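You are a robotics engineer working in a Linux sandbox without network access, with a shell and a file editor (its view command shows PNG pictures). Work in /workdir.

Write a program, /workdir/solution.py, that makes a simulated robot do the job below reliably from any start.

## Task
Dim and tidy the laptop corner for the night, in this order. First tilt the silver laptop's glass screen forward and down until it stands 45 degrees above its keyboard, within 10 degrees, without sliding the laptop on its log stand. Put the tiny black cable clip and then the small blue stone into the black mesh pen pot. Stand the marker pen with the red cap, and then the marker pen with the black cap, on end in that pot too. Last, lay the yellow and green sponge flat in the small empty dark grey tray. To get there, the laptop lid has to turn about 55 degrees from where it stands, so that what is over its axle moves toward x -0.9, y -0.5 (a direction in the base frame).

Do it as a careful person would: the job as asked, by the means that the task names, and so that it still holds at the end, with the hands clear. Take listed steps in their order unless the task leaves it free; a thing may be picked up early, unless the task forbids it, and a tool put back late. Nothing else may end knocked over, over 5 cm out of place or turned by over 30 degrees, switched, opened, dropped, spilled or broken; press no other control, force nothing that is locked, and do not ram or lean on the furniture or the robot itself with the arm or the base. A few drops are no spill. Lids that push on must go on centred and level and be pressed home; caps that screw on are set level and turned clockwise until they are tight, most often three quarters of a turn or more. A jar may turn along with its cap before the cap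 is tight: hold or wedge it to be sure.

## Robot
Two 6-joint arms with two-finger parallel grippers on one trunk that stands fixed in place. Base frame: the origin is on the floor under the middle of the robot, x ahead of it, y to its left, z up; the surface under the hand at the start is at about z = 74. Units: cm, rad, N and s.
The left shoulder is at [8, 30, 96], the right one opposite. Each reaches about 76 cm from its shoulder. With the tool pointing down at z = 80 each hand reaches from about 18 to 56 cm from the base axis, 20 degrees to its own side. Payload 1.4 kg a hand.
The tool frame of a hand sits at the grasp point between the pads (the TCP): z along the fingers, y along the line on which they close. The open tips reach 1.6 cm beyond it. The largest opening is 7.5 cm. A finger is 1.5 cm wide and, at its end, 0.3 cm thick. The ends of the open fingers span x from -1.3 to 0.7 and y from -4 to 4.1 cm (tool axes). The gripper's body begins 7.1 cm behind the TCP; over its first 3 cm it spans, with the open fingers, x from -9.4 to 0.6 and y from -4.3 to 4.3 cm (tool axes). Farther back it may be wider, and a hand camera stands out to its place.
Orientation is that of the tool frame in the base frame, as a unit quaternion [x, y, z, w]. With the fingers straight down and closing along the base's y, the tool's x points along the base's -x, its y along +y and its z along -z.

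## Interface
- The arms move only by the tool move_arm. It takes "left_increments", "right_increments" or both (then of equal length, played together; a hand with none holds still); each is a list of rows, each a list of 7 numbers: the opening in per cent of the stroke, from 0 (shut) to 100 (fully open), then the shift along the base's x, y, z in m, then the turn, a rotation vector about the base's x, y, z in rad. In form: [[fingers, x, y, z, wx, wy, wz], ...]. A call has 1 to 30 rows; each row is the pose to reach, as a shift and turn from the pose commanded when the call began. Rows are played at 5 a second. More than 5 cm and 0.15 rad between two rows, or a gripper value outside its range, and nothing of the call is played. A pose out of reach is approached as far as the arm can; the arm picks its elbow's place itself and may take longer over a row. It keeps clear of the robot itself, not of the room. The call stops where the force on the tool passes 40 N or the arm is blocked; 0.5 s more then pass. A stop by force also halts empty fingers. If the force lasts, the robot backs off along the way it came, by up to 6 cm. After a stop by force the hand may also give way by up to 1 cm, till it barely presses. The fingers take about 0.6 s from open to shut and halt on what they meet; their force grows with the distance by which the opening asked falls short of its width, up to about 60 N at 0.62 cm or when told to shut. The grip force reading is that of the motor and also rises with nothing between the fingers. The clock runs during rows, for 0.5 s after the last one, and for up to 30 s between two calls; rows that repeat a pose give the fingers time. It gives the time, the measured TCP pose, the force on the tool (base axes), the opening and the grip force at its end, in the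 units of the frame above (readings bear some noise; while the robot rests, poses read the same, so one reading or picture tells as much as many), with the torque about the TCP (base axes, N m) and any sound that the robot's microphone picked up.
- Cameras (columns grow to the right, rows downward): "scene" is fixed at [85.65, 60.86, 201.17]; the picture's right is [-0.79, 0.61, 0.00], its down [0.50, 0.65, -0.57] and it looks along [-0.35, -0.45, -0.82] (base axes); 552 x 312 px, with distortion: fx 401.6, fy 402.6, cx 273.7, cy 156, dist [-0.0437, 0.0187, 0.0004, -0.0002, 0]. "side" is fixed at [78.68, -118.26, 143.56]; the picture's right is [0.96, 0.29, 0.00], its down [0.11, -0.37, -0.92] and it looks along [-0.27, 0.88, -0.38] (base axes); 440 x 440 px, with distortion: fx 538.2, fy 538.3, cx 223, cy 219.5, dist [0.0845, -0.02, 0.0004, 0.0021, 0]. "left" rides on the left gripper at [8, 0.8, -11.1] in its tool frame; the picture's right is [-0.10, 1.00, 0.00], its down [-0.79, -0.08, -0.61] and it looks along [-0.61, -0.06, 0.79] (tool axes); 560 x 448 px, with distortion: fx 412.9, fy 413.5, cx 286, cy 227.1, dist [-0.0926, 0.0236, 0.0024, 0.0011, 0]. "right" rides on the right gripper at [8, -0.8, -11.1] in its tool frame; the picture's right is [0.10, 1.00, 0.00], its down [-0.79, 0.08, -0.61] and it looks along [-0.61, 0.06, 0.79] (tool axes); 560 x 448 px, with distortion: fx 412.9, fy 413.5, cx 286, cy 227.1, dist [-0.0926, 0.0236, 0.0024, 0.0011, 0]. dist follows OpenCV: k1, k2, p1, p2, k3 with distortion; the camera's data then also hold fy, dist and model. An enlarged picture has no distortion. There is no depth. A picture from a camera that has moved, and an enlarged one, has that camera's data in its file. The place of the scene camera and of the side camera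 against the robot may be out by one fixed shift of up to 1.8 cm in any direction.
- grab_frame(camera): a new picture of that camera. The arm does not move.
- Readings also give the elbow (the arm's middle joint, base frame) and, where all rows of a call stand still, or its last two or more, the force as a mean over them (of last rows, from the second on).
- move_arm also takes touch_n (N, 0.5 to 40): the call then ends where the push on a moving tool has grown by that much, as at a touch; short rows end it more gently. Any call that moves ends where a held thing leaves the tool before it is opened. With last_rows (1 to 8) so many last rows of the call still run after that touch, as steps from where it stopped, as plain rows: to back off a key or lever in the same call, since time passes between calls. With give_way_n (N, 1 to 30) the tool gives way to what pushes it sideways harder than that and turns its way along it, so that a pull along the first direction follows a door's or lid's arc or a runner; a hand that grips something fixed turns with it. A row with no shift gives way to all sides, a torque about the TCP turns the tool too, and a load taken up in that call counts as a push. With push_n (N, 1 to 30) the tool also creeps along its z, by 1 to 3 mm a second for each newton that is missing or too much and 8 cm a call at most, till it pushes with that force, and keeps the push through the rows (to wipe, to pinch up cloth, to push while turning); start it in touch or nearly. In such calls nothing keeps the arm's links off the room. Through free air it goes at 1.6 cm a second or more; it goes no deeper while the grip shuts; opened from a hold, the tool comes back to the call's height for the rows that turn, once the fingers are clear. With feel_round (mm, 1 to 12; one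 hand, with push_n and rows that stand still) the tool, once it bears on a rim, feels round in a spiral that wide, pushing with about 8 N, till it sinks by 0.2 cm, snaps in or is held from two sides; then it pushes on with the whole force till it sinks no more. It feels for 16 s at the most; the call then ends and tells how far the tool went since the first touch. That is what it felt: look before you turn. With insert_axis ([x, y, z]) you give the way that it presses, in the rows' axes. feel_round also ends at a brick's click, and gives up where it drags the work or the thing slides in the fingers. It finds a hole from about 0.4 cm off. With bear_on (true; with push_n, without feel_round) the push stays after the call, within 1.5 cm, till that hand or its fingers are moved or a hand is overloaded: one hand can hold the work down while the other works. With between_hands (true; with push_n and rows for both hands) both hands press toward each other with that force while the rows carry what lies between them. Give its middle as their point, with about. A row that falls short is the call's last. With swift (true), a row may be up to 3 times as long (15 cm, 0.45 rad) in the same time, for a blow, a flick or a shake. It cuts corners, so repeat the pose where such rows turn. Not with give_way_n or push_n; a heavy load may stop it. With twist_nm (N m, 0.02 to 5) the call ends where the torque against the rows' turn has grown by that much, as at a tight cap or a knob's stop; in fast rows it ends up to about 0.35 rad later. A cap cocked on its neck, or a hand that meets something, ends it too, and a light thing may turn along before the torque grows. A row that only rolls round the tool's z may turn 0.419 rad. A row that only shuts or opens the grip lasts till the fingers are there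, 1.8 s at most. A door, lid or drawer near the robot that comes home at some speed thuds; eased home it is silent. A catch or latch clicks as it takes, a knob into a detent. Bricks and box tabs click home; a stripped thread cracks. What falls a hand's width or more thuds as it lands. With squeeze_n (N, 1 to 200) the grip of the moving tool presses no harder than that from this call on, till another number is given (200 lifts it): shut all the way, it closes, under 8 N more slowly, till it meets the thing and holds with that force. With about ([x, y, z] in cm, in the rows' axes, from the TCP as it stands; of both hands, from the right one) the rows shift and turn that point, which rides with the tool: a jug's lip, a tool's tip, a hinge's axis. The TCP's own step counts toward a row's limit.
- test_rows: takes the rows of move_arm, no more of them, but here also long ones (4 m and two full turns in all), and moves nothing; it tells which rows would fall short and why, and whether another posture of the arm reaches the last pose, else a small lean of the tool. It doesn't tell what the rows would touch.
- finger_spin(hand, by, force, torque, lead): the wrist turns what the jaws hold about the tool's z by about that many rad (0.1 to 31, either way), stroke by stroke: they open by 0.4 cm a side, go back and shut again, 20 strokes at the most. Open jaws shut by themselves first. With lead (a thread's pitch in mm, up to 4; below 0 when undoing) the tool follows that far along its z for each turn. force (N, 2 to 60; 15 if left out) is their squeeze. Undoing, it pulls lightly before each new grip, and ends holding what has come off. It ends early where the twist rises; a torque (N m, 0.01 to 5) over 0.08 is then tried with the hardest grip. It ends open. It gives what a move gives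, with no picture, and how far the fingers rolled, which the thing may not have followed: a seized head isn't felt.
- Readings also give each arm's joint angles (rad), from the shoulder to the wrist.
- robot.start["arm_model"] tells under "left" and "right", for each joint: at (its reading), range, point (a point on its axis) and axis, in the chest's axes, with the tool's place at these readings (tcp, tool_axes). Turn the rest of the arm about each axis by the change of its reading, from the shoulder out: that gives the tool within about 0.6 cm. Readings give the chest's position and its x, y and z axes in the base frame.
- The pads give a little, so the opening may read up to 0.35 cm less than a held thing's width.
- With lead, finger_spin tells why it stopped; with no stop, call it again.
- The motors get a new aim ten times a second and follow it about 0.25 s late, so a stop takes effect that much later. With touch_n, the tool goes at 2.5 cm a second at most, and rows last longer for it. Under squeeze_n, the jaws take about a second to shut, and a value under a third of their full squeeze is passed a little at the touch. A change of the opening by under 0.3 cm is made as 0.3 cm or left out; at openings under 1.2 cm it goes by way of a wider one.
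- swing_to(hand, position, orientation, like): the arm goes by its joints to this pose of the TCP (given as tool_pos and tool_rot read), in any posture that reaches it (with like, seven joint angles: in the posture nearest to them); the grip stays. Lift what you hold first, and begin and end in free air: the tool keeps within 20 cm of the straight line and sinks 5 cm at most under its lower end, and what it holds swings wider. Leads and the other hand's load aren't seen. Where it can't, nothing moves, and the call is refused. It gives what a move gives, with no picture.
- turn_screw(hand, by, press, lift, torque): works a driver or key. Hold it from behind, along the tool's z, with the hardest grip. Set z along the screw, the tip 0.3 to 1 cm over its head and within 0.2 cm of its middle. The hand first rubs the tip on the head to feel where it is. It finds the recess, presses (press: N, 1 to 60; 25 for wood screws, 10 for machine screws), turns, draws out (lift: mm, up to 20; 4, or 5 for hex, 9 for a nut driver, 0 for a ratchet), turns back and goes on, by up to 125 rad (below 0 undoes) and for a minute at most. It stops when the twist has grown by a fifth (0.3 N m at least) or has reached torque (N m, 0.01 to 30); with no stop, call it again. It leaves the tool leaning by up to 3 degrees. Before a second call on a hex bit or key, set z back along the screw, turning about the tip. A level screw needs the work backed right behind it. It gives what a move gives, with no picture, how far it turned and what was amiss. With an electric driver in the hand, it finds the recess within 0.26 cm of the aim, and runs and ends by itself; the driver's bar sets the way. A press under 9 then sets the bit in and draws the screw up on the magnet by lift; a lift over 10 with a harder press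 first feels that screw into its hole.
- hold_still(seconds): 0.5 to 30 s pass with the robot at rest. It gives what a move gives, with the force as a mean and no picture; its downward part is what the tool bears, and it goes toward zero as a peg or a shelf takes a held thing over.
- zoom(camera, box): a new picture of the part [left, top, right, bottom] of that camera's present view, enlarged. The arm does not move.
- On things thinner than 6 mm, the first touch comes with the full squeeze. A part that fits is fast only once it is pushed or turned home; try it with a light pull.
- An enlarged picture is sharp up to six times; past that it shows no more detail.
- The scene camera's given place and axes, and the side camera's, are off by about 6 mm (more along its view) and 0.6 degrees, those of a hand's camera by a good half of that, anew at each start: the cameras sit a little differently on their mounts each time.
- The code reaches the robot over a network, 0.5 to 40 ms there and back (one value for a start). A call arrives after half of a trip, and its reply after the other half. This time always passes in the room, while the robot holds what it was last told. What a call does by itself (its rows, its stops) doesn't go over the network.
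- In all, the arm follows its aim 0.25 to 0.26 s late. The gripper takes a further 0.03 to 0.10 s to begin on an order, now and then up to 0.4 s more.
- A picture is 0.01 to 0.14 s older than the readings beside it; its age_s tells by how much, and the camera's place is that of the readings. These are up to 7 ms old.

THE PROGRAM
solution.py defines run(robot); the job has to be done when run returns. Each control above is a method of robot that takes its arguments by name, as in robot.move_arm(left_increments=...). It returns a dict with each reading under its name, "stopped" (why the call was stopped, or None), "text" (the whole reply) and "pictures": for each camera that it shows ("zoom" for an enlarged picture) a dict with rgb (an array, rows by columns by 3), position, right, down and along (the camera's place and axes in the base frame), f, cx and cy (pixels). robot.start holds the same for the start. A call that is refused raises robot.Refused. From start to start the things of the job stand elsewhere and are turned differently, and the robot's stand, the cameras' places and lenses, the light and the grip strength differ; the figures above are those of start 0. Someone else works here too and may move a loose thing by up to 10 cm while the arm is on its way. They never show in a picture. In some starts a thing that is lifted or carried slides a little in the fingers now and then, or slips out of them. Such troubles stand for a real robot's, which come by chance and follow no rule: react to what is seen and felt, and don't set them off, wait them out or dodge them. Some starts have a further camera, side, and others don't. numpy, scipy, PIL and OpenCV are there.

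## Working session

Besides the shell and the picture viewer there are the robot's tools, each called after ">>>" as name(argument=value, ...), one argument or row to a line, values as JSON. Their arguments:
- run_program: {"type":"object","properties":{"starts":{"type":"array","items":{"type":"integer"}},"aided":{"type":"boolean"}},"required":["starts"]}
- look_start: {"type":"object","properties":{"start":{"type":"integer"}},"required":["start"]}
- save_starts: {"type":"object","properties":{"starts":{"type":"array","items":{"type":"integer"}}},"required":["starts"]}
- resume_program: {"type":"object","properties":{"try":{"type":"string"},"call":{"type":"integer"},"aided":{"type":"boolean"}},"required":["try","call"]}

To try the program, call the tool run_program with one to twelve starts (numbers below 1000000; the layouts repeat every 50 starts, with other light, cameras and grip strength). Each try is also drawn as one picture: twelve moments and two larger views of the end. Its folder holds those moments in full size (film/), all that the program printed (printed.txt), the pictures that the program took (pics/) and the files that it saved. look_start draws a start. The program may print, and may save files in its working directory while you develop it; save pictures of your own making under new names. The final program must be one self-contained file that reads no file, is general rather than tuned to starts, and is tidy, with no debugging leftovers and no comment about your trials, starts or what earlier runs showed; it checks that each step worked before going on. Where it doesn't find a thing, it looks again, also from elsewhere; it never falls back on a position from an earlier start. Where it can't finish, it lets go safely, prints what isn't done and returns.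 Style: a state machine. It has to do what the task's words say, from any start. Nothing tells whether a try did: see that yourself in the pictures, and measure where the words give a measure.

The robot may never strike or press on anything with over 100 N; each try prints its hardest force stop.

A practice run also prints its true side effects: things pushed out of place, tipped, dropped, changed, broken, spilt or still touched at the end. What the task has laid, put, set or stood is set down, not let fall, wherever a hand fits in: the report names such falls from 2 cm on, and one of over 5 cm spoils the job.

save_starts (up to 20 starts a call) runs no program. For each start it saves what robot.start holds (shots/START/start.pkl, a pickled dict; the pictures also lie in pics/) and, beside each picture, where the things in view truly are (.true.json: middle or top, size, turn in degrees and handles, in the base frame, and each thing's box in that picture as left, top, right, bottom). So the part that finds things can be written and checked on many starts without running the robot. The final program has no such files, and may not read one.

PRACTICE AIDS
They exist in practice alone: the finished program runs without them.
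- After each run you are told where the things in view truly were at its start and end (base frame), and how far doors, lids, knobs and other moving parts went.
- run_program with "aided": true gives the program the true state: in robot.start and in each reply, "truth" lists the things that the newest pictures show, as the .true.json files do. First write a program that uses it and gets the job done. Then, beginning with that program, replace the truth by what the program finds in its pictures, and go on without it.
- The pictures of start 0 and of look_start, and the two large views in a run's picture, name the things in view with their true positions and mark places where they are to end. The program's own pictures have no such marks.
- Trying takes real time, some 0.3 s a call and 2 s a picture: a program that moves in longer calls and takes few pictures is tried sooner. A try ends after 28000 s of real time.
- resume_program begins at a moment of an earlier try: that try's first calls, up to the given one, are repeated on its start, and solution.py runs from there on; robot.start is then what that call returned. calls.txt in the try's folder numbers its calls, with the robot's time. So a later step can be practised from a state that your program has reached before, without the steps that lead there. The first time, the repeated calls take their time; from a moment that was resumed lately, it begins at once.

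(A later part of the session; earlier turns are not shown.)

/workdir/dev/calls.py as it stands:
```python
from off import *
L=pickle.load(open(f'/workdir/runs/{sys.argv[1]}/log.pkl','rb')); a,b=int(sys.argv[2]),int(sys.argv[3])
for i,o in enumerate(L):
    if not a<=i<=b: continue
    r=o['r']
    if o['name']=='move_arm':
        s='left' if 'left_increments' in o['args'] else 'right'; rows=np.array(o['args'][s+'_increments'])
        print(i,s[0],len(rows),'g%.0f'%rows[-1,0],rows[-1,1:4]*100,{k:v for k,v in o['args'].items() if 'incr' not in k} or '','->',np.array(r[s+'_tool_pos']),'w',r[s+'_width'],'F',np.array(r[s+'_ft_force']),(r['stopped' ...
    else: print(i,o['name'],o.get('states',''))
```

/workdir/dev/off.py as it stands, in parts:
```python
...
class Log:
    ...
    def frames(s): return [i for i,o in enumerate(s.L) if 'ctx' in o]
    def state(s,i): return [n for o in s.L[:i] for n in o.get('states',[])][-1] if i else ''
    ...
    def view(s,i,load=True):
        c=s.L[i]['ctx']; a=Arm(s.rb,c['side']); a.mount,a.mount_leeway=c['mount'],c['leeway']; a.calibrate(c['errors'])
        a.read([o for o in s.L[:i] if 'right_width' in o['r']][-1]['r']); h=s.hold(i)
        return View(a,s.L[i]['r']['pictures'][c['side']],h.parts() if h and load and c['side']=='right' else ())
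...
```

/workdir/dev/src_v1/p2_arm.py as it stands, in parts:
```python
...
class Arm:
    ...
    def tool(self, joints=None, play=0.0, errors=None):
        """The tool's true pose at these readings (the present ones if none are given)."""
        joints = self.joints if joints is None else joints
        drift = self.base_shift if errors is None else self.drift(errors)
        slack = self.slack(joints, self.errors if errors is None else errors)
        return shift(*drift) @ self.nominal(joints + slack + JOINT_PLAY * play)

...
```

```bash
cd /workdir; cat src/p4_scene.py; cat runs/027_start28/trace.txt | tail -40
```

```text
# ------------------------------------------------------------------------------------ scene

SURE = 0.55                          # the match from which a thing counts as seen
NEARBY = np.array([1.0, 1.0, 0.1, 0.3, 1e-3])


class Scene:
    """What all the pictures tell together: where the things are and how the arms err."""

    def __init__(self, arms):
        self.arms = arms
        self.views = []
        self.things = {}
        self.lying = {}                  # where the clip and the stone lie, from the pot's middle
        self.standing = {}               # points along the markers in the pot, from its middle
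        self.blocked = []                # spots at which a marker did not reach the pot's floor
        self.failures = []               # tool poses in which something went wrong
        self.bare = np.zeros(MAP_X.shape, bool)       # the cells of the map in which the desk has been seen
        self.clutter = np.full(MAP_X.shape, 99.0, np.float32)

    def attach(self, thing, view, sighting):
        """Counts the edges round a sighting in one picture as those of this thing."""
        view.outlines[thing] = view.outline(sighting, 3)

    def adjust(self, scales=(6, 3, 2)):
        """Fits the arms' errors, each picture's joint play and all things to all edges seen."""
        views = [view for view in self.views if view.outlines]
        things = list(dict.fromkeys(thing for view in views for thing in view.outlines))
        sizes = [ARM_ERRORS] * len(self.arms) + [6] * len(views) + [5] * len(things)
        slots = dict(zip([*self.arms, *views, *things], np.split(np.arange(sum(sizes)), np.cumsum(sizes))))
        stiffness = np.concatenate([np.ones(sum(sizes) - 5 * len(things))] + [t.leeway ** -2.0 for t in things])
        for scale in scales:
            strain = np.concatenate([arm.errors for arm in self.arms] + [view.play for view in views]
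                                    + [thing.state - thing.expected for thing in things])
            matrix, pull = np.diag(stiffness), stiffness * strain
            for view in views:
                for thing, outline in view.outlines.items():
                    errors, by_state, by_camera = view.misfit(outline, thing)
                    rows = np.c_[by_camera @ view.motion, by_state]
                    slot = np.r_[slots[view.arm], slots[view], slots[thing]]
                    weighted = rows.T * weights(errors, scale)
                    matrix[np.ix_(slot, slot)] += weighted @ rows
                    pull[slot] += weighted @ errors
            step = -np.linalg.solve(matrix, pull)
            for arm in self.arms:
                arm.calibrate(arm.errors + step[slots[arm]])
            for thing in things:
                thing.state += step[slots[thing]]
            for view in views:
                view.play += step[slots[view]]
            for view in self.views:
                view.camera = view.locate(np.r_[view.arm.errors, view.play])

    def survey(self, views):
        """Calibrates an arm on the plainest things in its pictures, then finds all things in them."""
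        find_fingertips(views)
        self.views += views
        for kind in (SPONGE, TRAY, POT, RED_MARKER, STONE):
            finds = [(view, sighting) for view in views
                     for quality, sighting in search(kind, [view], most=2) if quality > SURE]
            groups = [[(view, other) for view, other in finds if sighting.resembles(other)] for _, sighting in finds]
            group = max(groups, key=len, default=[])
            if len(group) > 1:
                thing = group[0][1].copy()
                for view, sighting in group:
                    sighting.state[3] = thing.state[3] + wrapped(sighting.state[3] - thing.state[3], kind.period)
                    self.attach(thing, view, sighting)
        self.adjust((200, 60, 20, 8, 4, 2, 2))
        for view in views:
            view.outlines.clear()
        self.map_clutter(views)
        for kind in DESK_KINDS:
            self.find(kind, views)
        self.adjust()
        self.map_clutter(views)

    def renew(self, kinds, views):
        """Finds these things anew, wherever they are now; returns those that the pictures do not show.
        The black marker is found before the clip, which its cap resembles."""
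        sought = [kind for kind in DESK_KINDS if kind in kinds or kind is BLACK_MARKER and CLIP in kinds]
        earlier = {kind: self.things.pop(kind) for kind in sought if kind in self.things}
        self.map_clutter(views)
        missing = {kind for kind in sought if self.find(kind, views) is None} & kinds
        self.things = {**earlier, **self.things}
        self.adjust()
        self.map_clutter(views)
        return missing

    def observe(self, view, wanted=None):
        """Adds a picture; returns the wanted thing as it shows it, if that is about where it was."""
        self.views.append(view)
        sightings = {kind: self.confirm(kind, view, kind in (wanted, POT)) for kind in DESK_KINDS}
        self.adjust((4, 2))
        return sightings.get(wanted)

    def find(self, kind, views):
        """Searches these pictures for a thing, and takes note of it where it is found."""
        others = [thing for other, thing in self.things.items() if other not in (kind, LID)]
        for quality, thing in search(kind, views):
            if quality > SURE and self.lies_free(thing) and not any(other.covers(thing.state[:3], 0.3) for other in others):
                self.things[kind] = thing
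                for view in views:
                    self.confirm(kind, view)
                return thing
        return None

    def lies_free(self, thing):
        """Whether there is bare desk round a thing, as there is not round a key or a knot that looks like it."""
        length, width, _ = thing.kind.size
        around = np.vstack([slab(length + 2 * gap, width + 2 * gap, width / 2 + gap, 0, 0, steps=7) for gap in (1.2, 2.2)])
        return np.mean(self.from_clutter(apply(thing.pose, around)) > 0) > 0.4

    def confirm(self, kind, view, follow=False):
        """The thing as this picture shows it, if it shows it where it was; to follow it, also a little way off."""
        thing = self.things.get(kind)
        if thing is None or view.sees(thing) < (0.25 if follow else 0.6):
            return None
        sighting = thing.copy()
        seen = fit(sighting, [view], NEARBY) > SURE * (0.6 if kind in MARKERS and follow else 0.9)
        if seen and (follow or sighting.distance(thing) < 1.0):
            if sighting.distance(thing) > 1.0:
                thing = self.things[kind] = sighting.copy()
            if thing.cue is None:
                self.attach(thing, view, sighting)
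        if kind is POT and (seen or view.sees(thing) < 0.6):
            view.hide(apply(thing.pose, kind.points))
        return sighting if seen else None

    def align(self, view):
        """Calibrates an arm on the pot, if this picture shows it."""
        pot = self.things[POT].copy()
        sightings = [Thing(POT, pot.state + [0, 0, lift, 0, 0]) for lift in (0, -1.2, 1.2)]
        quality, sighting = max(((fit_rim(seed, [view], 4.0), seed) for seed in sightings), key=lambda find: find[0])
        print("align", round(quality, 2), sighting.state[:3] - pot.state[:3])
        if quality > 0.7 * SURE:
            pot.leeway = np.array([0.1, 0.1, 0.03, 1.0, 1e-3])
            self.views.append(view)
            self.attach(pot, view, sighting)
            self.adjust((100, 30, 10, 4, 2))

    def find_lid(self, view):
        """The lid as this picture shows it, or None."""
        quality, sighting = search_lid(view)
        if quality < SURE:
            return None
        self.views.append(view)
        self.attach(self.things.setdefault(LID, sighting.copy()), view, sighting)
        view.reset()
        self.adjust((100, 30, 10, 4, 2))
        return sighting

    def measure_lid(self, view):
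        """The lid's angle in this picture, or None."""
        seeds = [Thing(LID, np.r_[self.things[LID].state[:4], angle]) for angle in np.arange(15, 115, 5) * DEG]
        fits = [refine(seed, [view], (14, 7, 4), np.array([0.7, 0.7, 0.7, 0.03, 0.1])) for seed in seeds]
        lid = max(fits, key=lambda fit: match(fit, [view]))
        if match(lid, [view]) < SURE:
            return None
        self.things[LID].state[4] = lid.state[4]
        return lid.state[4]

    def make_way(self, foot):
        """Takes note that a marker's foot has slid to this place in the pot and has pushed aside what lay there."""
        self.blocked.clear()
        for kind, spot in self.lying.items():
            self.lying[kind] = foot + (spot - foot) * max(1, (kind.size[1] / 2 + 1.1) / np.linalg.norm(spot - foot))

    def map_clutter(self, views):
        """Finds, for each cell, how far it is from anything that is neither bare desk nor a known thing."""
        values, shown = from_above(views, "desk", DESK)
        known = np.zeros(MAP_X.shape, np.uint8)
        for kind, thing in self.things.items():
            if kind is not LID:
                corners = apply(thing.pose, slab(*kind.size[:2], 0.5, 0, 0))[:, :2]
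                cv2.fillConvexPoly(known, hull(cells_at(corners)).astype(np.int32), 1)
        self.bare |= ((values * shown).max(axis=0) > 0.5) | (cv2.dilate(known, round_brush(7)) > 0)
        bare = cv2.morphologyEx(self.bare.astype(np.uint8), cv2.MORPH_CLOSE, round_brush(3))
        _, labels = cv2.connectedComponents(cv2.morphologyEx(bare, cv2.MORPH_OPEN, round_brush(4)))
        desk = labels == np.bincount(labels.ravel(), labels.ravel() > 0).argmax()
        front = MAP_X[0, np.argmax(desk.sum(axis=0) > 20 / CELL)]
        free = (desk | (MAP_X < front + 1)).astype(np.uint8)
        self.clutter = CELL * (cv2.distanceTransform(free, cv2.DIST_L2, 3)
                               - cv2.distanceTransform(1 - free, cv2.DIST_L2, 3))

    def from_clutter(self, points):
        """How far these points are from clutter, as seen from above; below 0 within it."""
        return sample(self.clutter, np.clip(cells_at(points), 0, np.array(MAP_X.shape[::-1]) - 1))

[0 t0] survey [17 t28] find_lid [26 t61] tilt_lid [35 t61] check_lid The screen stands at 43 degrees.
Done: tilt the laptop's screen to 45 degrees.
[37 t108] approach [37 t108] search [41 t117] approach [46 t132] grasp [51 t144] aim [53 t150] put_in [61 t167] check_pot lying {'cable clip': array([-1.6,  2. ])}
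Done: put the cable clip into the pot.
[65 t176] approach [70 t190] grasp [75 t202] aim [77 t210] put_in [85 t227] check_pot lying {'blue stone': array([-0.4, -1. ]), 'cable clip': array([-0.6,  2.6])}
Done: put the blue stone into the pot.
[89 t235] approach [93 t247] grasp [98 t259] aim [100 t264] offer align 0.92 [ 0.53 -0.97  0.  ]
pot 0.93 [ 0.27 -0.38  0.  ] held 0.96 [ 0.29  0.13  0.01  0.02 -0.  ]
[103 t272] stand short 0.37 spot [2.42 1.4  0.4 ] lean [ 1.1  -1.68  9.4 ] score 8.5
ends [ 1.17  0.71  0.7   2.59 -1.69 13.85]
[115 t305] check_pot Setback in CHECK_POT: the pen pot is not where it was
[119 t321] recover [119 t321] search Setback in SEARCH: not to be found: pen pot, marker with the red cap
[147 t389] recover [147 t389] search Setback in SEARCH: not to be found: pen pot, marker with the red cap
[175 t467] finish Not done: stand the marker with the red cap in the pot.
Not done: stand the marker with the black cap in the pot.
Not done: lay the sponge in the tray.
```

```bash
cd /workdir/dev; cat off.py; cat t40.py; cat t41.py; cat t11.py; python3 calls.py 027_start28 98 122
```

```text
import sys,pickle,time,json; sys.path[:0]=['/workdir','/workdir/dev']
from main import *
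import main
from e2 import things
np.set_printoptions(precision=2,suppress=True,linewidth=170)
class R: pass
NAMES={CLIP:'cable clip',STONE:'blue stone',RED_MARKER:'marker pen',BLACK_MARKER:'marker pen',SPONGE:'sponge',TRAY:'parts tray',POT:'pen pot'}
def true_things(truth):
    T=things(truth); o={}
    for K in DESK_KINDS:
        tt=[t for t in T if t[0]==NAMES[K]]
        if tt: t=tt[-1] if K is BLACK_MARKER else tt[0]; o[K]=Thing(K,(*t[1],DESK,t[2],0))
    for t in truth:
        if t['name']=='laptop lid': o[LID]=Thing(LID,(*t['pivot'],np.radians(210),np.radians(t['now'])))
    return o
def load(d):
    L=pickle.load(open(f'/workdir/runs/{d}/log.pkl','rb')); rb=R(); rb.start=L[0]['r']; return L,{s:Arm(rb,s) for s in('right','left')}
def views(L,arms):
    for o in L[1:]:
        if o['name']=='move_arm':
            for a in arms.values(): a.read(o['r'])
        if o['name']=='grab_frame' and o['args']['camera'] in arms:
            s=o['args']['camera']; yield View(arms[s],o['r']['pictures'][s])
def draw(v,ths,label=''):
    im=np.clip(v.rgb[:,:,::-1]*1.3,0,255).astype(np.uint8); im[v.hidden>0]//=2
    for t in ths:
        for p in [x.points for x in t.kind.parts]: cv2.polylines(im,[(hull(v.project(apply(t.pose,p)))*16).astype(np.int32)],True,(0,255,255),1,cv2.LINE_AA,4)
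    cv2.putText(im,label,(5,440),0,.8,(0,255,255)); return im
def sheet(ims,n=4,f=.75,name='a'):
    ims=[cv2.resize(i,None,fx=f,fy=f,interpolation=cv2.INTER_AREA) for i in ims]; ims+=[ims[0]*0]*(-len(ims)%n)
    cv2.imwrite(f'/workdir/view/{name}.png',np.vstack([np.hstack(ims[i:i+n]) for i in range(0,len(ims),n)]))
def crop(v,t,half,size=280,reach=4,gain=1.6):
    u=v.project(t.state[:3]+[0,0,t.kind.size[2]/2]); h=half*413/np.linalg.norm(t.state[:3]-v.camera[:3,3]); k=size/2/h
    M=np.array([[k,0,size/2-k*u[0]],[0,k,size/2-k*u[1]]]); im=np.clip(v.rgb[:,:,::-1]*gain,0,255).astype(np.uint8); im[v.hidden>0]//=2
    im=cv2.warpAffine(im,M,(size,size),flags=cv2.INTER_CUBIC); f=lambda p:p@M[:,:2].T+M[:,2]
    for p in [x.points for x in t.kind.parts]: cv2.polylines(im,[(hull(f(v.project(apply(t.pose,p))))*16).astype(np.int32)],True,(0,255,255),1,cv2.LINE_AA,4)
    for p in f(v.outline(t,reach).pixels): cv2.circle(im,tuple(p.round().astype(int).tolist()),2,(0,0,255),-1)
    c=v.colours(t); cv2.putText(im,f'{match(t,[v]):.2f} c{c.mean() if len(c) else 0:.2f}',(3,14),0,.5,(255,0,255)); return im
def calibrated(d,n=8):
    """views calibrated on the true things"""
    L,arms=load(d); T=true_things(L[0]['r']['truth']); S=Scene(list(arms.values())); g=views(L,arms); V=[next(g) for _ in range(n)]
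    S.survey(V)
    for t in T.values(): t.leeway=np.array([.05,.05,.03,.01,1e-3])
    for it in range(3):
        for v in V:
            v.outlines={}; v.reset()
            for K in DESK_KINDS:
                s=refine(T[K].copy(),[v],(10,6,4),NEARBY)
                if match(s,[v])>.45: v.outlines[T[K]]=v.outline(s,3)
        S.adjust()
    return S,T,V

def shot_truth(st):
    import glob
    best=[]
    for f in sorted(glob.glob(f'/workdir/shots/{st}/pics/*.true.json')):
        for t in json.load(open(f))['things']:
            key=(t['name'],str(t.get('centre',t.get('top'))))
            if key not in [k for k,_ in best]: best.append((key,t))
    sc=json.load(open(f'/workdir/shots/{st}/pics/000_scene.true.json'))['things']
    keys=[(t['name'],str(t.get('centre',t.get('top')))) for t in sc]
    return sc+[t for k,t in best if k not in keys]
KINDS={k.name:k for k in (*DESK_KINDS,LID)}
class Log:
    def __init__(s,d):
        s.L=pickle.load(open(f'/workdir/runs/{d}/log.pkl','rb')); s.rb=R(); s.rb.start=s.L[0]['r']
        if 'origin' in s.L[0]: s.rb.start=pickle.load(open(f'/workdir/runs/{d}/start.pkl','rb')); s.base=s.L[0]['origin'][1]
    def frames(s): return [i for i,o in enumerate(s.L) if 'ctx' in o]
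    def state(s,i): return [n for o in s.L[:i] for n in o.get('states',[])][-1] if i else ''
    def hold(s,i):
        h=s.L[i]['ctx']['hold']; return h and Hold(KINDS[h[0]],*h[1:])
    def things(s,i): return {KINDS[k]:Thing(KINDS[k],v) for k,v in s.L[i]['ctx']['things'].items()}
    def truth(s,i): return s.L[i]['r'].get('truth',[])
    def view(s,i,load=True):
        c=s.L[i]['ctx']; a=Arm(s.rb,c['side']); a.mount,a.mount_leeway=c['mount'],c['leeway']; a.calibrate(c['errors'])
        a.read([o for o in s.L[:i] if 'right_width' in o['r']][-1]['r']); h=s.hold(i)
        return View(a,s.L[i]['r']['pictures'][c['side']],h.parts() if h and load and c['side']=='right' else ())
def raw(v,label='',gain=1.3,gamma=1):
    im=np.clip(255*(v.rgb[:,:,::-1]/255)**gamma*gain,0,255).astype(np.uint8); cv2.putText(im,label,(5,440),0,.8,(0,255,255)); return im
# frames at which a thing was not confirmed: RUN:FRAME:KINDindex
from off import *
ims=[]
for a in sys.argv[1:]:
    d,i,k=a.split(':'); i=int(i); G=Log(d); v=G.view(i); K=dict(r=RED_MARKER,b=BLACK_MARKER,c=CLIP,s=STONE,p=POT,t=TRAY,g=SPONGE)[k]; t=G.things(i)[K]
    s=t.copy(); q=fit(s,[v],NEARBY); print(a,'sees',round(v.sees(t),2),'q',round(q,2),t.state,s.state-t.state,[(x['centre'],x.get('yaw')) for x in G.truth(i) if x['name']==NAMES[K] and 'centre' in x])
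    ims.append(draw(v,[t,s],a[4:]))
sheet(ims,3,1)
# markers in the pot by call: offset of the middle, z, tilt, foot z
from off import *
for d in sys.argv[1:]:
    G=Log(d); base=getattr(G,'base',0); print(d); last=None; p0=None; st=''
    for i,o in enumerate(G.L):
        T=o['r'].get('truth',[]); p=[t for t in T if t['name']=='pen pot' and 'centre' in t]
        ms=[t for t in T if t['name']=='marker pen' and p and np.linalg.norm(np.array(t['centre'])-p[0]['centre'])<6.5 and t['centre'][2]>78]
        if p and ms:
            p0=p0 or p[0]['centre']; op=o['args'].get('right_increments',[[0]])[-1][0] if o['name']=='move_arm' else 0
            s=' '.join('(%.1f %.1f %.1f t%d f%.1f)'%(*(np.array(t['centre'])-p[0]['centre']+[0,0,78.9]),t['tilt'],t['foot_top_z'][0]) for t in ms)+' pot %.1f %.1f t%d'%(*(np.array(p[0]['centre'])-p0)[:2],p[0]['tilt'])
            if s!=last: print(' ',base+i,st[:7],'o%d'%op,s)
            last=s
        st=o.get('states',[st])[-1]
from off import *
G=Log(sys.argv[1]); ids=[int(a) for a in sys.argv[2:]]
if not ids: print([(i,G.state(i)) for i in G.frames()])
else: sheet([raw(G.view(i),str(i),1.1,.6) for i in ids],n=3,f=.9)
98 r 10 g0 [0.5  0.45 7.11]  -> [ 42.49 -15.39  81.89] w 1.95 F [ 0.3  0.2 -2.2]  ['aim']
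99 r 23 g0 [17.12 -7.4   8.04]  -> [ 59.83 -22.46  90.84] w 1.95 F [-7.9  0.3 -0.8]  
100 grab_frame ['offer']
101 r 29 g0 [ 0.06 11.44  9.8 ]  -> [ 60.07 -11.43 100.93] w 1.95 F [ 0.4 -0.8  1.8]  
102 l 27 g100 [ 23.84 -41.1   -1.6 ]  -> [48.9   5.81 97.01] w 7.5 F [-0.9  0.   2.9]  
103 grab_frame ['stand']
104 r 5 g0 [ 0.99 -0.74 -0.94]  -> [ 60.59 -12.02  99.2 ] w 1.95 F [-3.9 -0.9  1.2]  
105 r 5 g0 [-0.04 -0.27 -1.59] {'touch_n': 18.0} -> [ 60.96 -12.17  98.2 ] w 1.95 F [-3.2 -0.6  2.9]  
106 r 6 g0 [-0.35  0.62 -2.01] {'touch_n': 18.0} -> [ 60.78 -11.81  96.4 ] w 1.95 F [ 0.9 -0.4  1.7]  
107 r 6 g0 [ 1.55  0.52 -1.81] {'touch_n': 18.0} -> [ 61.93 -11.41  93.91] w 1.95 F [-3.6 -2.2  2.2]  
108 r 6 g0 [ 0.44  0.25 -2.62] {'touch_n': 18.0} -> [ 62.38 -11.24  91.21] w 1.95 F [-3.8 -1.6  2.9]  
109 r 6 g0 [-0.02  0.21 -1.83] {'touch_n': 18.0} -> [ 62.35 -10.88  89.51] w 1.95 F [-2.9 -2.   1.9]  
110 r 6 g0 [ 0.12 -0.45 -1.35] {'touch_n': 18.0} -> [ 62.58 -11.1   88.42] w 1.95 F [-2.3 -0.7  2.6]  
111 r 10 g0 [ 0.76 -2.32  0.81]  -> [ 63.26 -13.32  88.44] w 1.95 F [-0.1 -0.7 -2.5]  
112 r 5 g0 [-0.13 -0.31 -1.67] {'touch_n': 18.0} -> [ 63.3  -13.39  88.29] w 1.95 F [-2.5 -0.8  1.5]  
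113 r 4 g47 [0. 0. 0.]  -> [ 63.29 -13.46  88.14] w 3.54 F [-2.8  0.3  1.2]  
114 r 10 g47 [ 0.56 -1.09  7.17]  -> [ 63.66 -14.72  93.32] w 3.54 F [-0.5  0.3 -2.6]  
115 l 28 g100 [-24.21  40.99   1.21]  -> [24.6  47.14 97.63] w 7.5 F [1.2 1.1 1.3]  ['check_pot']
116 r 25 g100 [-7.72  0.69 -2.38]  -> [ 56.06 -14.14  92.16] w 7.5 F [-9.3 -4.1 -3.4]  
117 grab_frame 
118 r 10 g100 [-5.88  5.09  4.89]  -> [50.6  -9.03 97.16] w 7.5 F [6.8 3.7 3.5]  
119 grab_frame ['recover', 'search']
120 r 19 g100 [-10.9  -15.31   3.25]  -> [ 39.69 -24.3  100.13] w 7.5 F [3.  0.8 1.6]  
121 grab_frame 
122 r 14 g100 [-14.08 -19.71  -4.94]  -> [ 25.49 -43.98  95.38] w 7.5 F [ 2.7 -0.8  1.4]  
```

```bash
cd /workdir/dev; python3 t40.py 027_start28:117:p 027_start28:119:p 027_start28:121:p; python3 t41.py 027_start28 | head -30
```

```text
027_start28:117:p sees 1.0 q 0.72 [ 62.76 -11.38  74.    -0.     0.  ] [1.5  1.55 0.15 0.   0.  ] [([63.0, -11.3, 78.9], -94.0)]
027_start28:119:p sees 0.96 q 0.23 [ 62.76 -11.38  74.    -0.     0.  ] [-0.59  1.56 -0.21  0.    0.  ] [([63.0, -11.3, 78.9], -94.0)]
027_start28:121:p sees 0.89 q 0.73 [ 62.76 -11.38  74.    -0.     0.  ] [0.06 0.49 0.15 0.   0.  ] [([63.0, -11.3, 78.9], -94.0)]
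027_start28
  108 stand o0 (2.3 0.0 83.9 t94 f77.1) pot 0.0 0.0 t0
  109 stand o0 (2.2 0.4 82.2 t95 f75.4) pot 0.2 0.0 t0
  110 stand o0 (2.1 0.3 81.2 t95 f74.4) pot 0.4 0.1 t0
  111 stand o0 (1.6 -1.2 81.1 t88 f74.3) pot 0.4 0.1 t0
  112 stand o0 (1.7 -1.2 81.1 t88 f74.3) pot 0.4 0.1 t0
  113 stand o47 (1.7 -1.3 81.1 t88 f74.3) pot 0.4 0.1 t0
```

View /workdir/view/a.png

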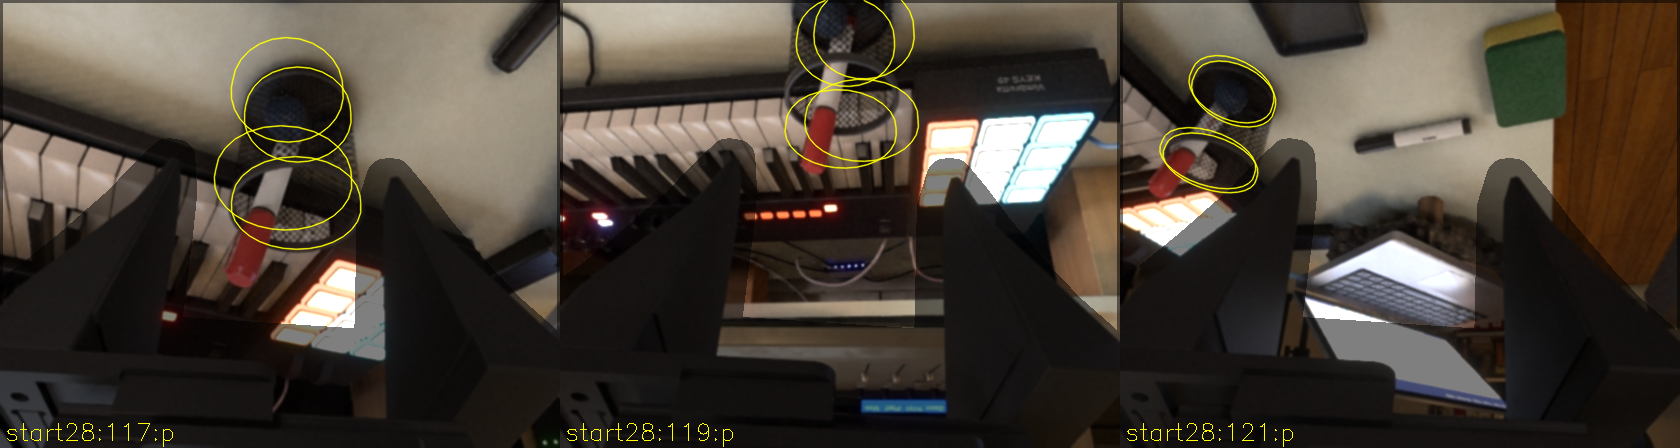

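```bash
cd /workdir; cat src/p2_arm.py; cd dev; cat > /tmp/a.py <<'E'
from off import *
G=Log('027_start28')
for i in G.frames():
    if i<126:
        v=G.view(i); print(i,G.state(i),v.arm.side,v.joints, np.degrees(np.arccos(-v.arm.tool(v.joints)[2,2])).round(), G.L[i]['r']['pictures'][v.arm.side].get('age_s'))
for i in (9,17,100,117,121): 
    if 'ctx' in G.L[i]: print(i,G.L[i]['ctx']['errors'])
E
PYTHONPATH=. python3 /tmp/a.py
```

```text
# ------------------------------------------------------------------------------------- arms

UPPER_ARM, FOREARM, WRIST, ELBOW_BEND = 26.4, 25.22, 7.39, 0.2402
WRIST_TO_TCP = np.array([4.36, 0.0, 16.65])
JOINT_LOW = np.array([-2.5, -1.45, 0.36, -1.49, -1.49, -2.03])
JOINT_HIGH = np.array([2.5, 2.0, 2.95, 1.49, 1.49, 2.03])
STROKE = 7.5
TOUCH = 18.0                         # N; the joints' friction alone reads nearly as much
TIP = 1.6
# Sections through a finger in tool axes: z, x of its hollow edge, thickness. Its straight edge
# lies at FINGER_EDGE.
FINGER = ((TIP, -0.75, 0.3), (0.5, -1.7, 0.6), (-1.5, -3.4, 1.0), (-3.5, -5.5, 1.6),
          (-4.6, -7.2, 2.0), (-5.4, -9.7, 2.4), (-7.1, -9.7, 2.5))
FINGER_EDGE = 0.7

# How far an arm may be expected to differ from its readings.
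JOINT_OFFSET = np.array([0.6, 0.6, 0.6, 2.5, 2.5, 2.5]) * DEG
JOINT_SAG = np.array([0.0, 0.005, 0.008, 0.03, 0.03, 0.0]) * DEG      # per cm of the hand's lever
JOINT_PLAY = 0.15 * DEG
BASE_SHIFT, MOUNT_TURN, MOUNT_SHIFT = 0.5, 0.4 * DEG, 0.4
ARM_ERRORS = 21
JOINT_LAG = np.array([0.2, 0.6, 0.38, 0.32, 0.28, 0.25]) * DEG         # how far friction holds a joint back


@lru_cache(maxsize=None)
def hand_spheres(width, sign):
    """Spheres (x, y, z, radius) in tool axes that fill the fingers, the gripper's body and its camera."""
    heights, edges, thicknesses = np.array(FINGER[::-1]).T
    spheres = []
    for z in (1.35, 0.6, -0.3, -1.3, -2.5, -3.8, -5.0, -6.3):
        edge, radius = np.interp(z, heights, edges), np.interp(z, heights, thicknesses) / 2
        across = np.linspace(edge + radius, FINGER_EDGE - radius, int((FINGER_EDGE - edge) / 1.8) + 2)
        spheres += [(x, side * (width / 2 + radius), z, radius) for x in across for side in (-1, 1)]
    spheres += [(x, y, -8.6, 1.7) for x in (-8, -5.6, -3.2, -0.8) for y in (-3, 0, 3)]
    spheres += [(-WRIST_TO_TCP[0], 0, z, 3.6) for z in (-12, -15)]
    spheres += [(x, -0.8 * sign, -12.6, 1.2) for x in (0, 2.5, 5)] + [(8.3, -0.8 * sign, -12.9, 2.1)]
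    return np.array(spheres)


class Setback(Exception):
    """A step did not go as planned; the state machine decides what to do about it."""


class Obstructed(Setback):
    """A move was stopped by a force."""


class Arm:
    """One arm: its kinematics, corrected by the errors found so far, and its moves."""

    def __init__(self, robot, side):
        self.robot, self.side = robot, side
        self.sign = 1 if side == "right" else -1
        self.base = np.array([6.0, -30.0 * self.sign, 96.0])
        self.errors = np.zeros(ARM_ERRORS)
        self.opening = STROKE
        self.lag = np.zeros(6)
        self.read(robot.start)
        self.home = self.joints
        self.home_place = self.nominal(self.home)[:3, 3]
        picture = robot.start["pictures"][side]
        camera = shift(*picture["position"])
        axes = np.array([picture["right"], picture["down"], picture["along"]]).T
        camera[:3, :3] = Rotation.from_matrix(axes).as_matrix()
        self.mount = invert(self.nominal(self.home)) @ camera
        self.lens = np.array([[picture["f"], 0, picture["cx"]],
                              [0, picture.get("fy", picture["f"]), picture["cy"]], [0, 0, 1]])
        self.picture_size = picture["rgb"].shape[:2]
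        self.mount_leeway = MOUNT_SHIFT
        self.base_shift = np.zeros(3)
        self.desk_colour = np.array([140.0, 138.0, 128.0])

    def read(self, reply):
        angles = reply[self.side + "_joint angles"]
        self.joints = np.array([self.sign * angles[0], angles[1], angles[3], angles[4],
                                self.sign * (angles[5] - np.pi / 2), self.sign * angles[6]])
        self.width = reply[self.side + "_width"]
        self.time = reply["time"]

    def links(self, joints):
        """The frames of the six joints by the drawing, from the shoulder out."""
        pan = shift(*self.base) @ turn(z=joints[0])
        shoulder = pan @ shift(x=2.0) @ turn(y=joints[1])
        elbow = shoulder @ shift(z=UPPER_ARM) @ turn(y=joints[2] - ELBOW_BEND)
        pitch = elbow @ shift(z=FOREARM) @ turn(y=joints[3] + ELBOW_BEND)
        yaw = pitch @ shift(z=WRIST) @ turn(x=joints[4])
        return pan, shoulder, elbow, pitch, yaw, yaw @ turn(z=joints[5])

    def nominal(self, joints):
        """The tool's pose by the drawing, as the robot reads it."""
        return self.links(joints)[-1] @ shift(*WRIST_TO_TCP)

    def slack(self, joints, errors):
        """By how much the joints truly differ from their readings."""
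        links = self.links(joints)
        hand = apply(links[-1], (0, 0, 8))
        levers = np.zeros(6)
        for index, axis in ((1, 1), (2, 1), (3, 1), (4, 0)):
            (ax, ay), (dx, dy) = links[index][:2, axis], hand[:2] - links[index][:2, 3]
            levers[index] = ay * dx - ax * dy
        return JOINT_OFFSET * errors[:6] + JOINT_SAG * levers * errors[6:12]

    def drift(self, errors):
        """The shift of the whole arm; its readings are about right in the home pose."""
        home = self.nominal(self.home + self.slack(self.home, errors))[:3, 3]
        return self.home_place - home + BASE_SHIFT * errors[12:15]

    def calibrate(self, errors):
        self.errors, self.base_shift = errors, self.drift(errors)

    def tool(self, joints=None, play=0.0, errors=None):
        """The tool's true pose at these readings (the present ones if none are given)."""
        joints = self.joints if joints is None else joints
        drift = self.base_shift if errors is None else self.drift(errors)
        slack = self.slack(joints, self.errors if errors is None else errors)
        return shift(*drift) @ self.nominal(joints + slack + JOINT_PLAY * play)

    def camera_mount(self, errors=None):
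        """The camera's true pose in tool axes."""
        errors = self.errors if errors is None else errors
        return shift(*self.mount_leeway * errors[18:21]) @ turn(*MOUNT_TURN * errors[15:18]) @ self.mount

    def solve(self, pose):
        """The readings at which the tool truly has this pose, or None if it is out of reach."""
        wrist = apply(pose, -WRIST_TO_TCP) - self.base - self.base_shift
        pan = np.arctan2(wrist[1], wrist[0])
        axes = turn(z=-pan) @ pose
        pitch = np.arctan2(axes[0, 2], axes[2, 2]) % (2 * np.pi)
        out = np.hypot(wrist[0], wrist[1]) - 2.0 - WRIST * np.sin(pitch)
        high = wrist[2] - WRIST * np.cos(pitch)
        cosine = (out ** 2 + high ** 2 - UPPER_ARM ** 2 - FOREARM ** 2) / (2 * UPPER_ARM * FOREARM)
        if abs(cosine) > 1:
            return None
        bend = np.arccos(cosine)
        lift = np.arctan2(out, high) - np.arctan2(FOREARM * np.sin(bend), UPPER_ARM + FOREARM * cosine)
        joints = np.array([pan, lift, bend + ELBOW_BEND, pitch - lift - bend - ELBOW_BEND,
                           -np.arcsin(np.clip(axes[1, 2], -1, 1)), np.arctan2(axes[1, 0], axes[1, 1])])
        if np.any(joints < JOINT_LOW - 0.15) or np.any(joints > JOINT_HIGH + 0.15):
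            return None
        joints = joints - self.slack(joints, self.errors)
        return joints if np.all(joints > JOINT_LOW) and np.all(joints < JOINT_HIGH) else None

    def skin(self, joints, width):
        """Spheres (x, y, z, radius) that fill the hand, from the fingertips back, and the forearm."""
        links = self.links(joints + self.slack(joints, self.errors))
        hand = hand_spheres(round(width, 1), self.sign)
        tool = links[-1] @ shift(*WRIST_TO_TCP)
        elbow, wrist = links[2][:3, 3], links[3][:3, 3]
        forearm = [links[4][:3, 3], *np.linspace(wrist, elbow, 6)]
        return np.r_[np.c_[apply(tool, hand[:, :3]) + self.base_shift, hand[:, 3]],
                     np.c_[forearm + self.base_shift, np.full(len(forearm), 4.0)]]

    def straight(self, start, end):
        """The joint path of a straight move between two poses, or None if it is out of reach."""
        step = difference(start, end)
        count = int(max(np.linalg.norm(step[:3]) / 2.5, np.linalg.norm(step[3:]) / 0.1)) + 1
        path = [self.solve(moved(start, step * k / count)) for k in range(1, count + 1)]
        return None if any(joints is None for joints in path) else path

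    def subdivide(self, start, path, pace):
        """The joint path in steps that move the tool by no more than `pace` each."""
        steps = []
        for end in path:
            probes = [self.nominal(start + t * (end - start)) for t in np.linspace(0, 1, 5)]
            moves = np.array([difference(a, b) for a, b in zip(probes, probes[1:])]) * 4
            count = int(max(np.linalg.norm(moves[:, :3], axis=1).max() / pace,
                            np.linalg.norm(moves[:, 3:], axis=1).max() / 0.1, np.abs(end - start).max() / 0.12)) + 1
            steps += [start + (end - start) * k / count for k in range(1, count + 1)]
            start = end
        return steps

    def play(self, poses, **options):
        """One call of move_arm through these poses of the drawing."""
        here = self.nominal(self.joints)
        rows = [[100 * self.opening / STROKE, *difference(here, pose) * [.01, .01, .01, 1, 1, 1]]
                for pose in poses]
        reply = self.robot.move_arm(**{self.side + "_increments": np.array(rows).tolist()}, **options)
        self.read(reply)
        if reply["stopped"]:
            raise (Obstructed if "force" in reply["stopped"] else Setback)(reply["stopped"])

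    def follow(self, path, pace=3.0, **options):
        """Moves along a joint path, each joint led by as much as it lags. It eases into the end and waits
        there till the arm has stopped swinging."""
        while path:
            steps = self.subdivide(self.joints, path, pace)
            steps, path = [self.joints] + steps[:26], steps[26:]
            lags = [self.lag]
            for step in np.diff(steps, axis=0):
                lags.append(np.clip(lags[-1] + 6 * step, -JOINT_LAG, JOINT_LAG))
            aims = np.array(steps) + [lags[1], *lags[1:]] - self.lag
            self.lag = lags[-1]
            self.play([self.nominal(aim) for aim in (*aims[:-1], 0.3 * aims[-2] + 0.7 * aims[-1], *[aims[-1]] * 3)], **options)

    def slide(self, pose, within=None, pace=2.5, **options):
        """Moves the tool straight to a pose and, if asked, corrects it till it is within so many cm."""
        for _ in range(4 if within else 1):
            path = self.straight(self.tool(), pose)
            if path is None:
                raise Setback("a pose is out of reach")
            self.follow(path, pace, **options)
            if within and np.linalg.norm(self.tool()[:3, 3] - pose[:3, 3]) < within:
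                return

    def lower(self, pose, within=0.3, pace=1.2):
        """Slides gently to a pose and tells by how much it fell short. Where something is in the way,
        it takes back the strain that the soft joints have built up."""
        strain, short = np.zeros(6), 1.7
        for _ in range(4):
            try:
                self.slide(pose, pace=pace, touch_n=TOUCH)
                strain += difference(self.tool(), pose)
            except Obstructed:
                strain[:] = 0
            before, short = short, np.linalg.norm(self.tool()[:3, 3] - pose[:3, 3])
            if short < within or short > max(0.6, before - 0.2):
                break
        if short > max(within, 0.6):
            self.slide(moved(self.tool(), -0.7 * strain))
        return short

    def descend(self, poses, within=0.2):
        """Lowers through these poses, each of which corrects the error at the one before, and tells by how
        much it fell short of the last."""
        if all(self.lower(pose, within=0.9, pace=1.6) < 0.9 for pose in poses[:-1]):
            return self.lower(poses[-1], within)
        return max(1.0, np.linalg.norm(self.tool()[:3, 3] - poses[-1][:3, 3]))

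    def grip(self, opening, **options):
        self.opening = float(np.clip(opening, 0, STROKE))
        self.play([self.nominal(self.joints)] * 4, **options)

Traceback (most recent call last):
  File "/tmp/a.py", line 1, in <module>
    from off import *
  File "/workdir/dev/off.py", line 2, in <module>
    from main import *
  File "/workdir/main.py", line 17, in <module>
    import cv2
ModuleNotFoundError: No module named 'cv2'
```

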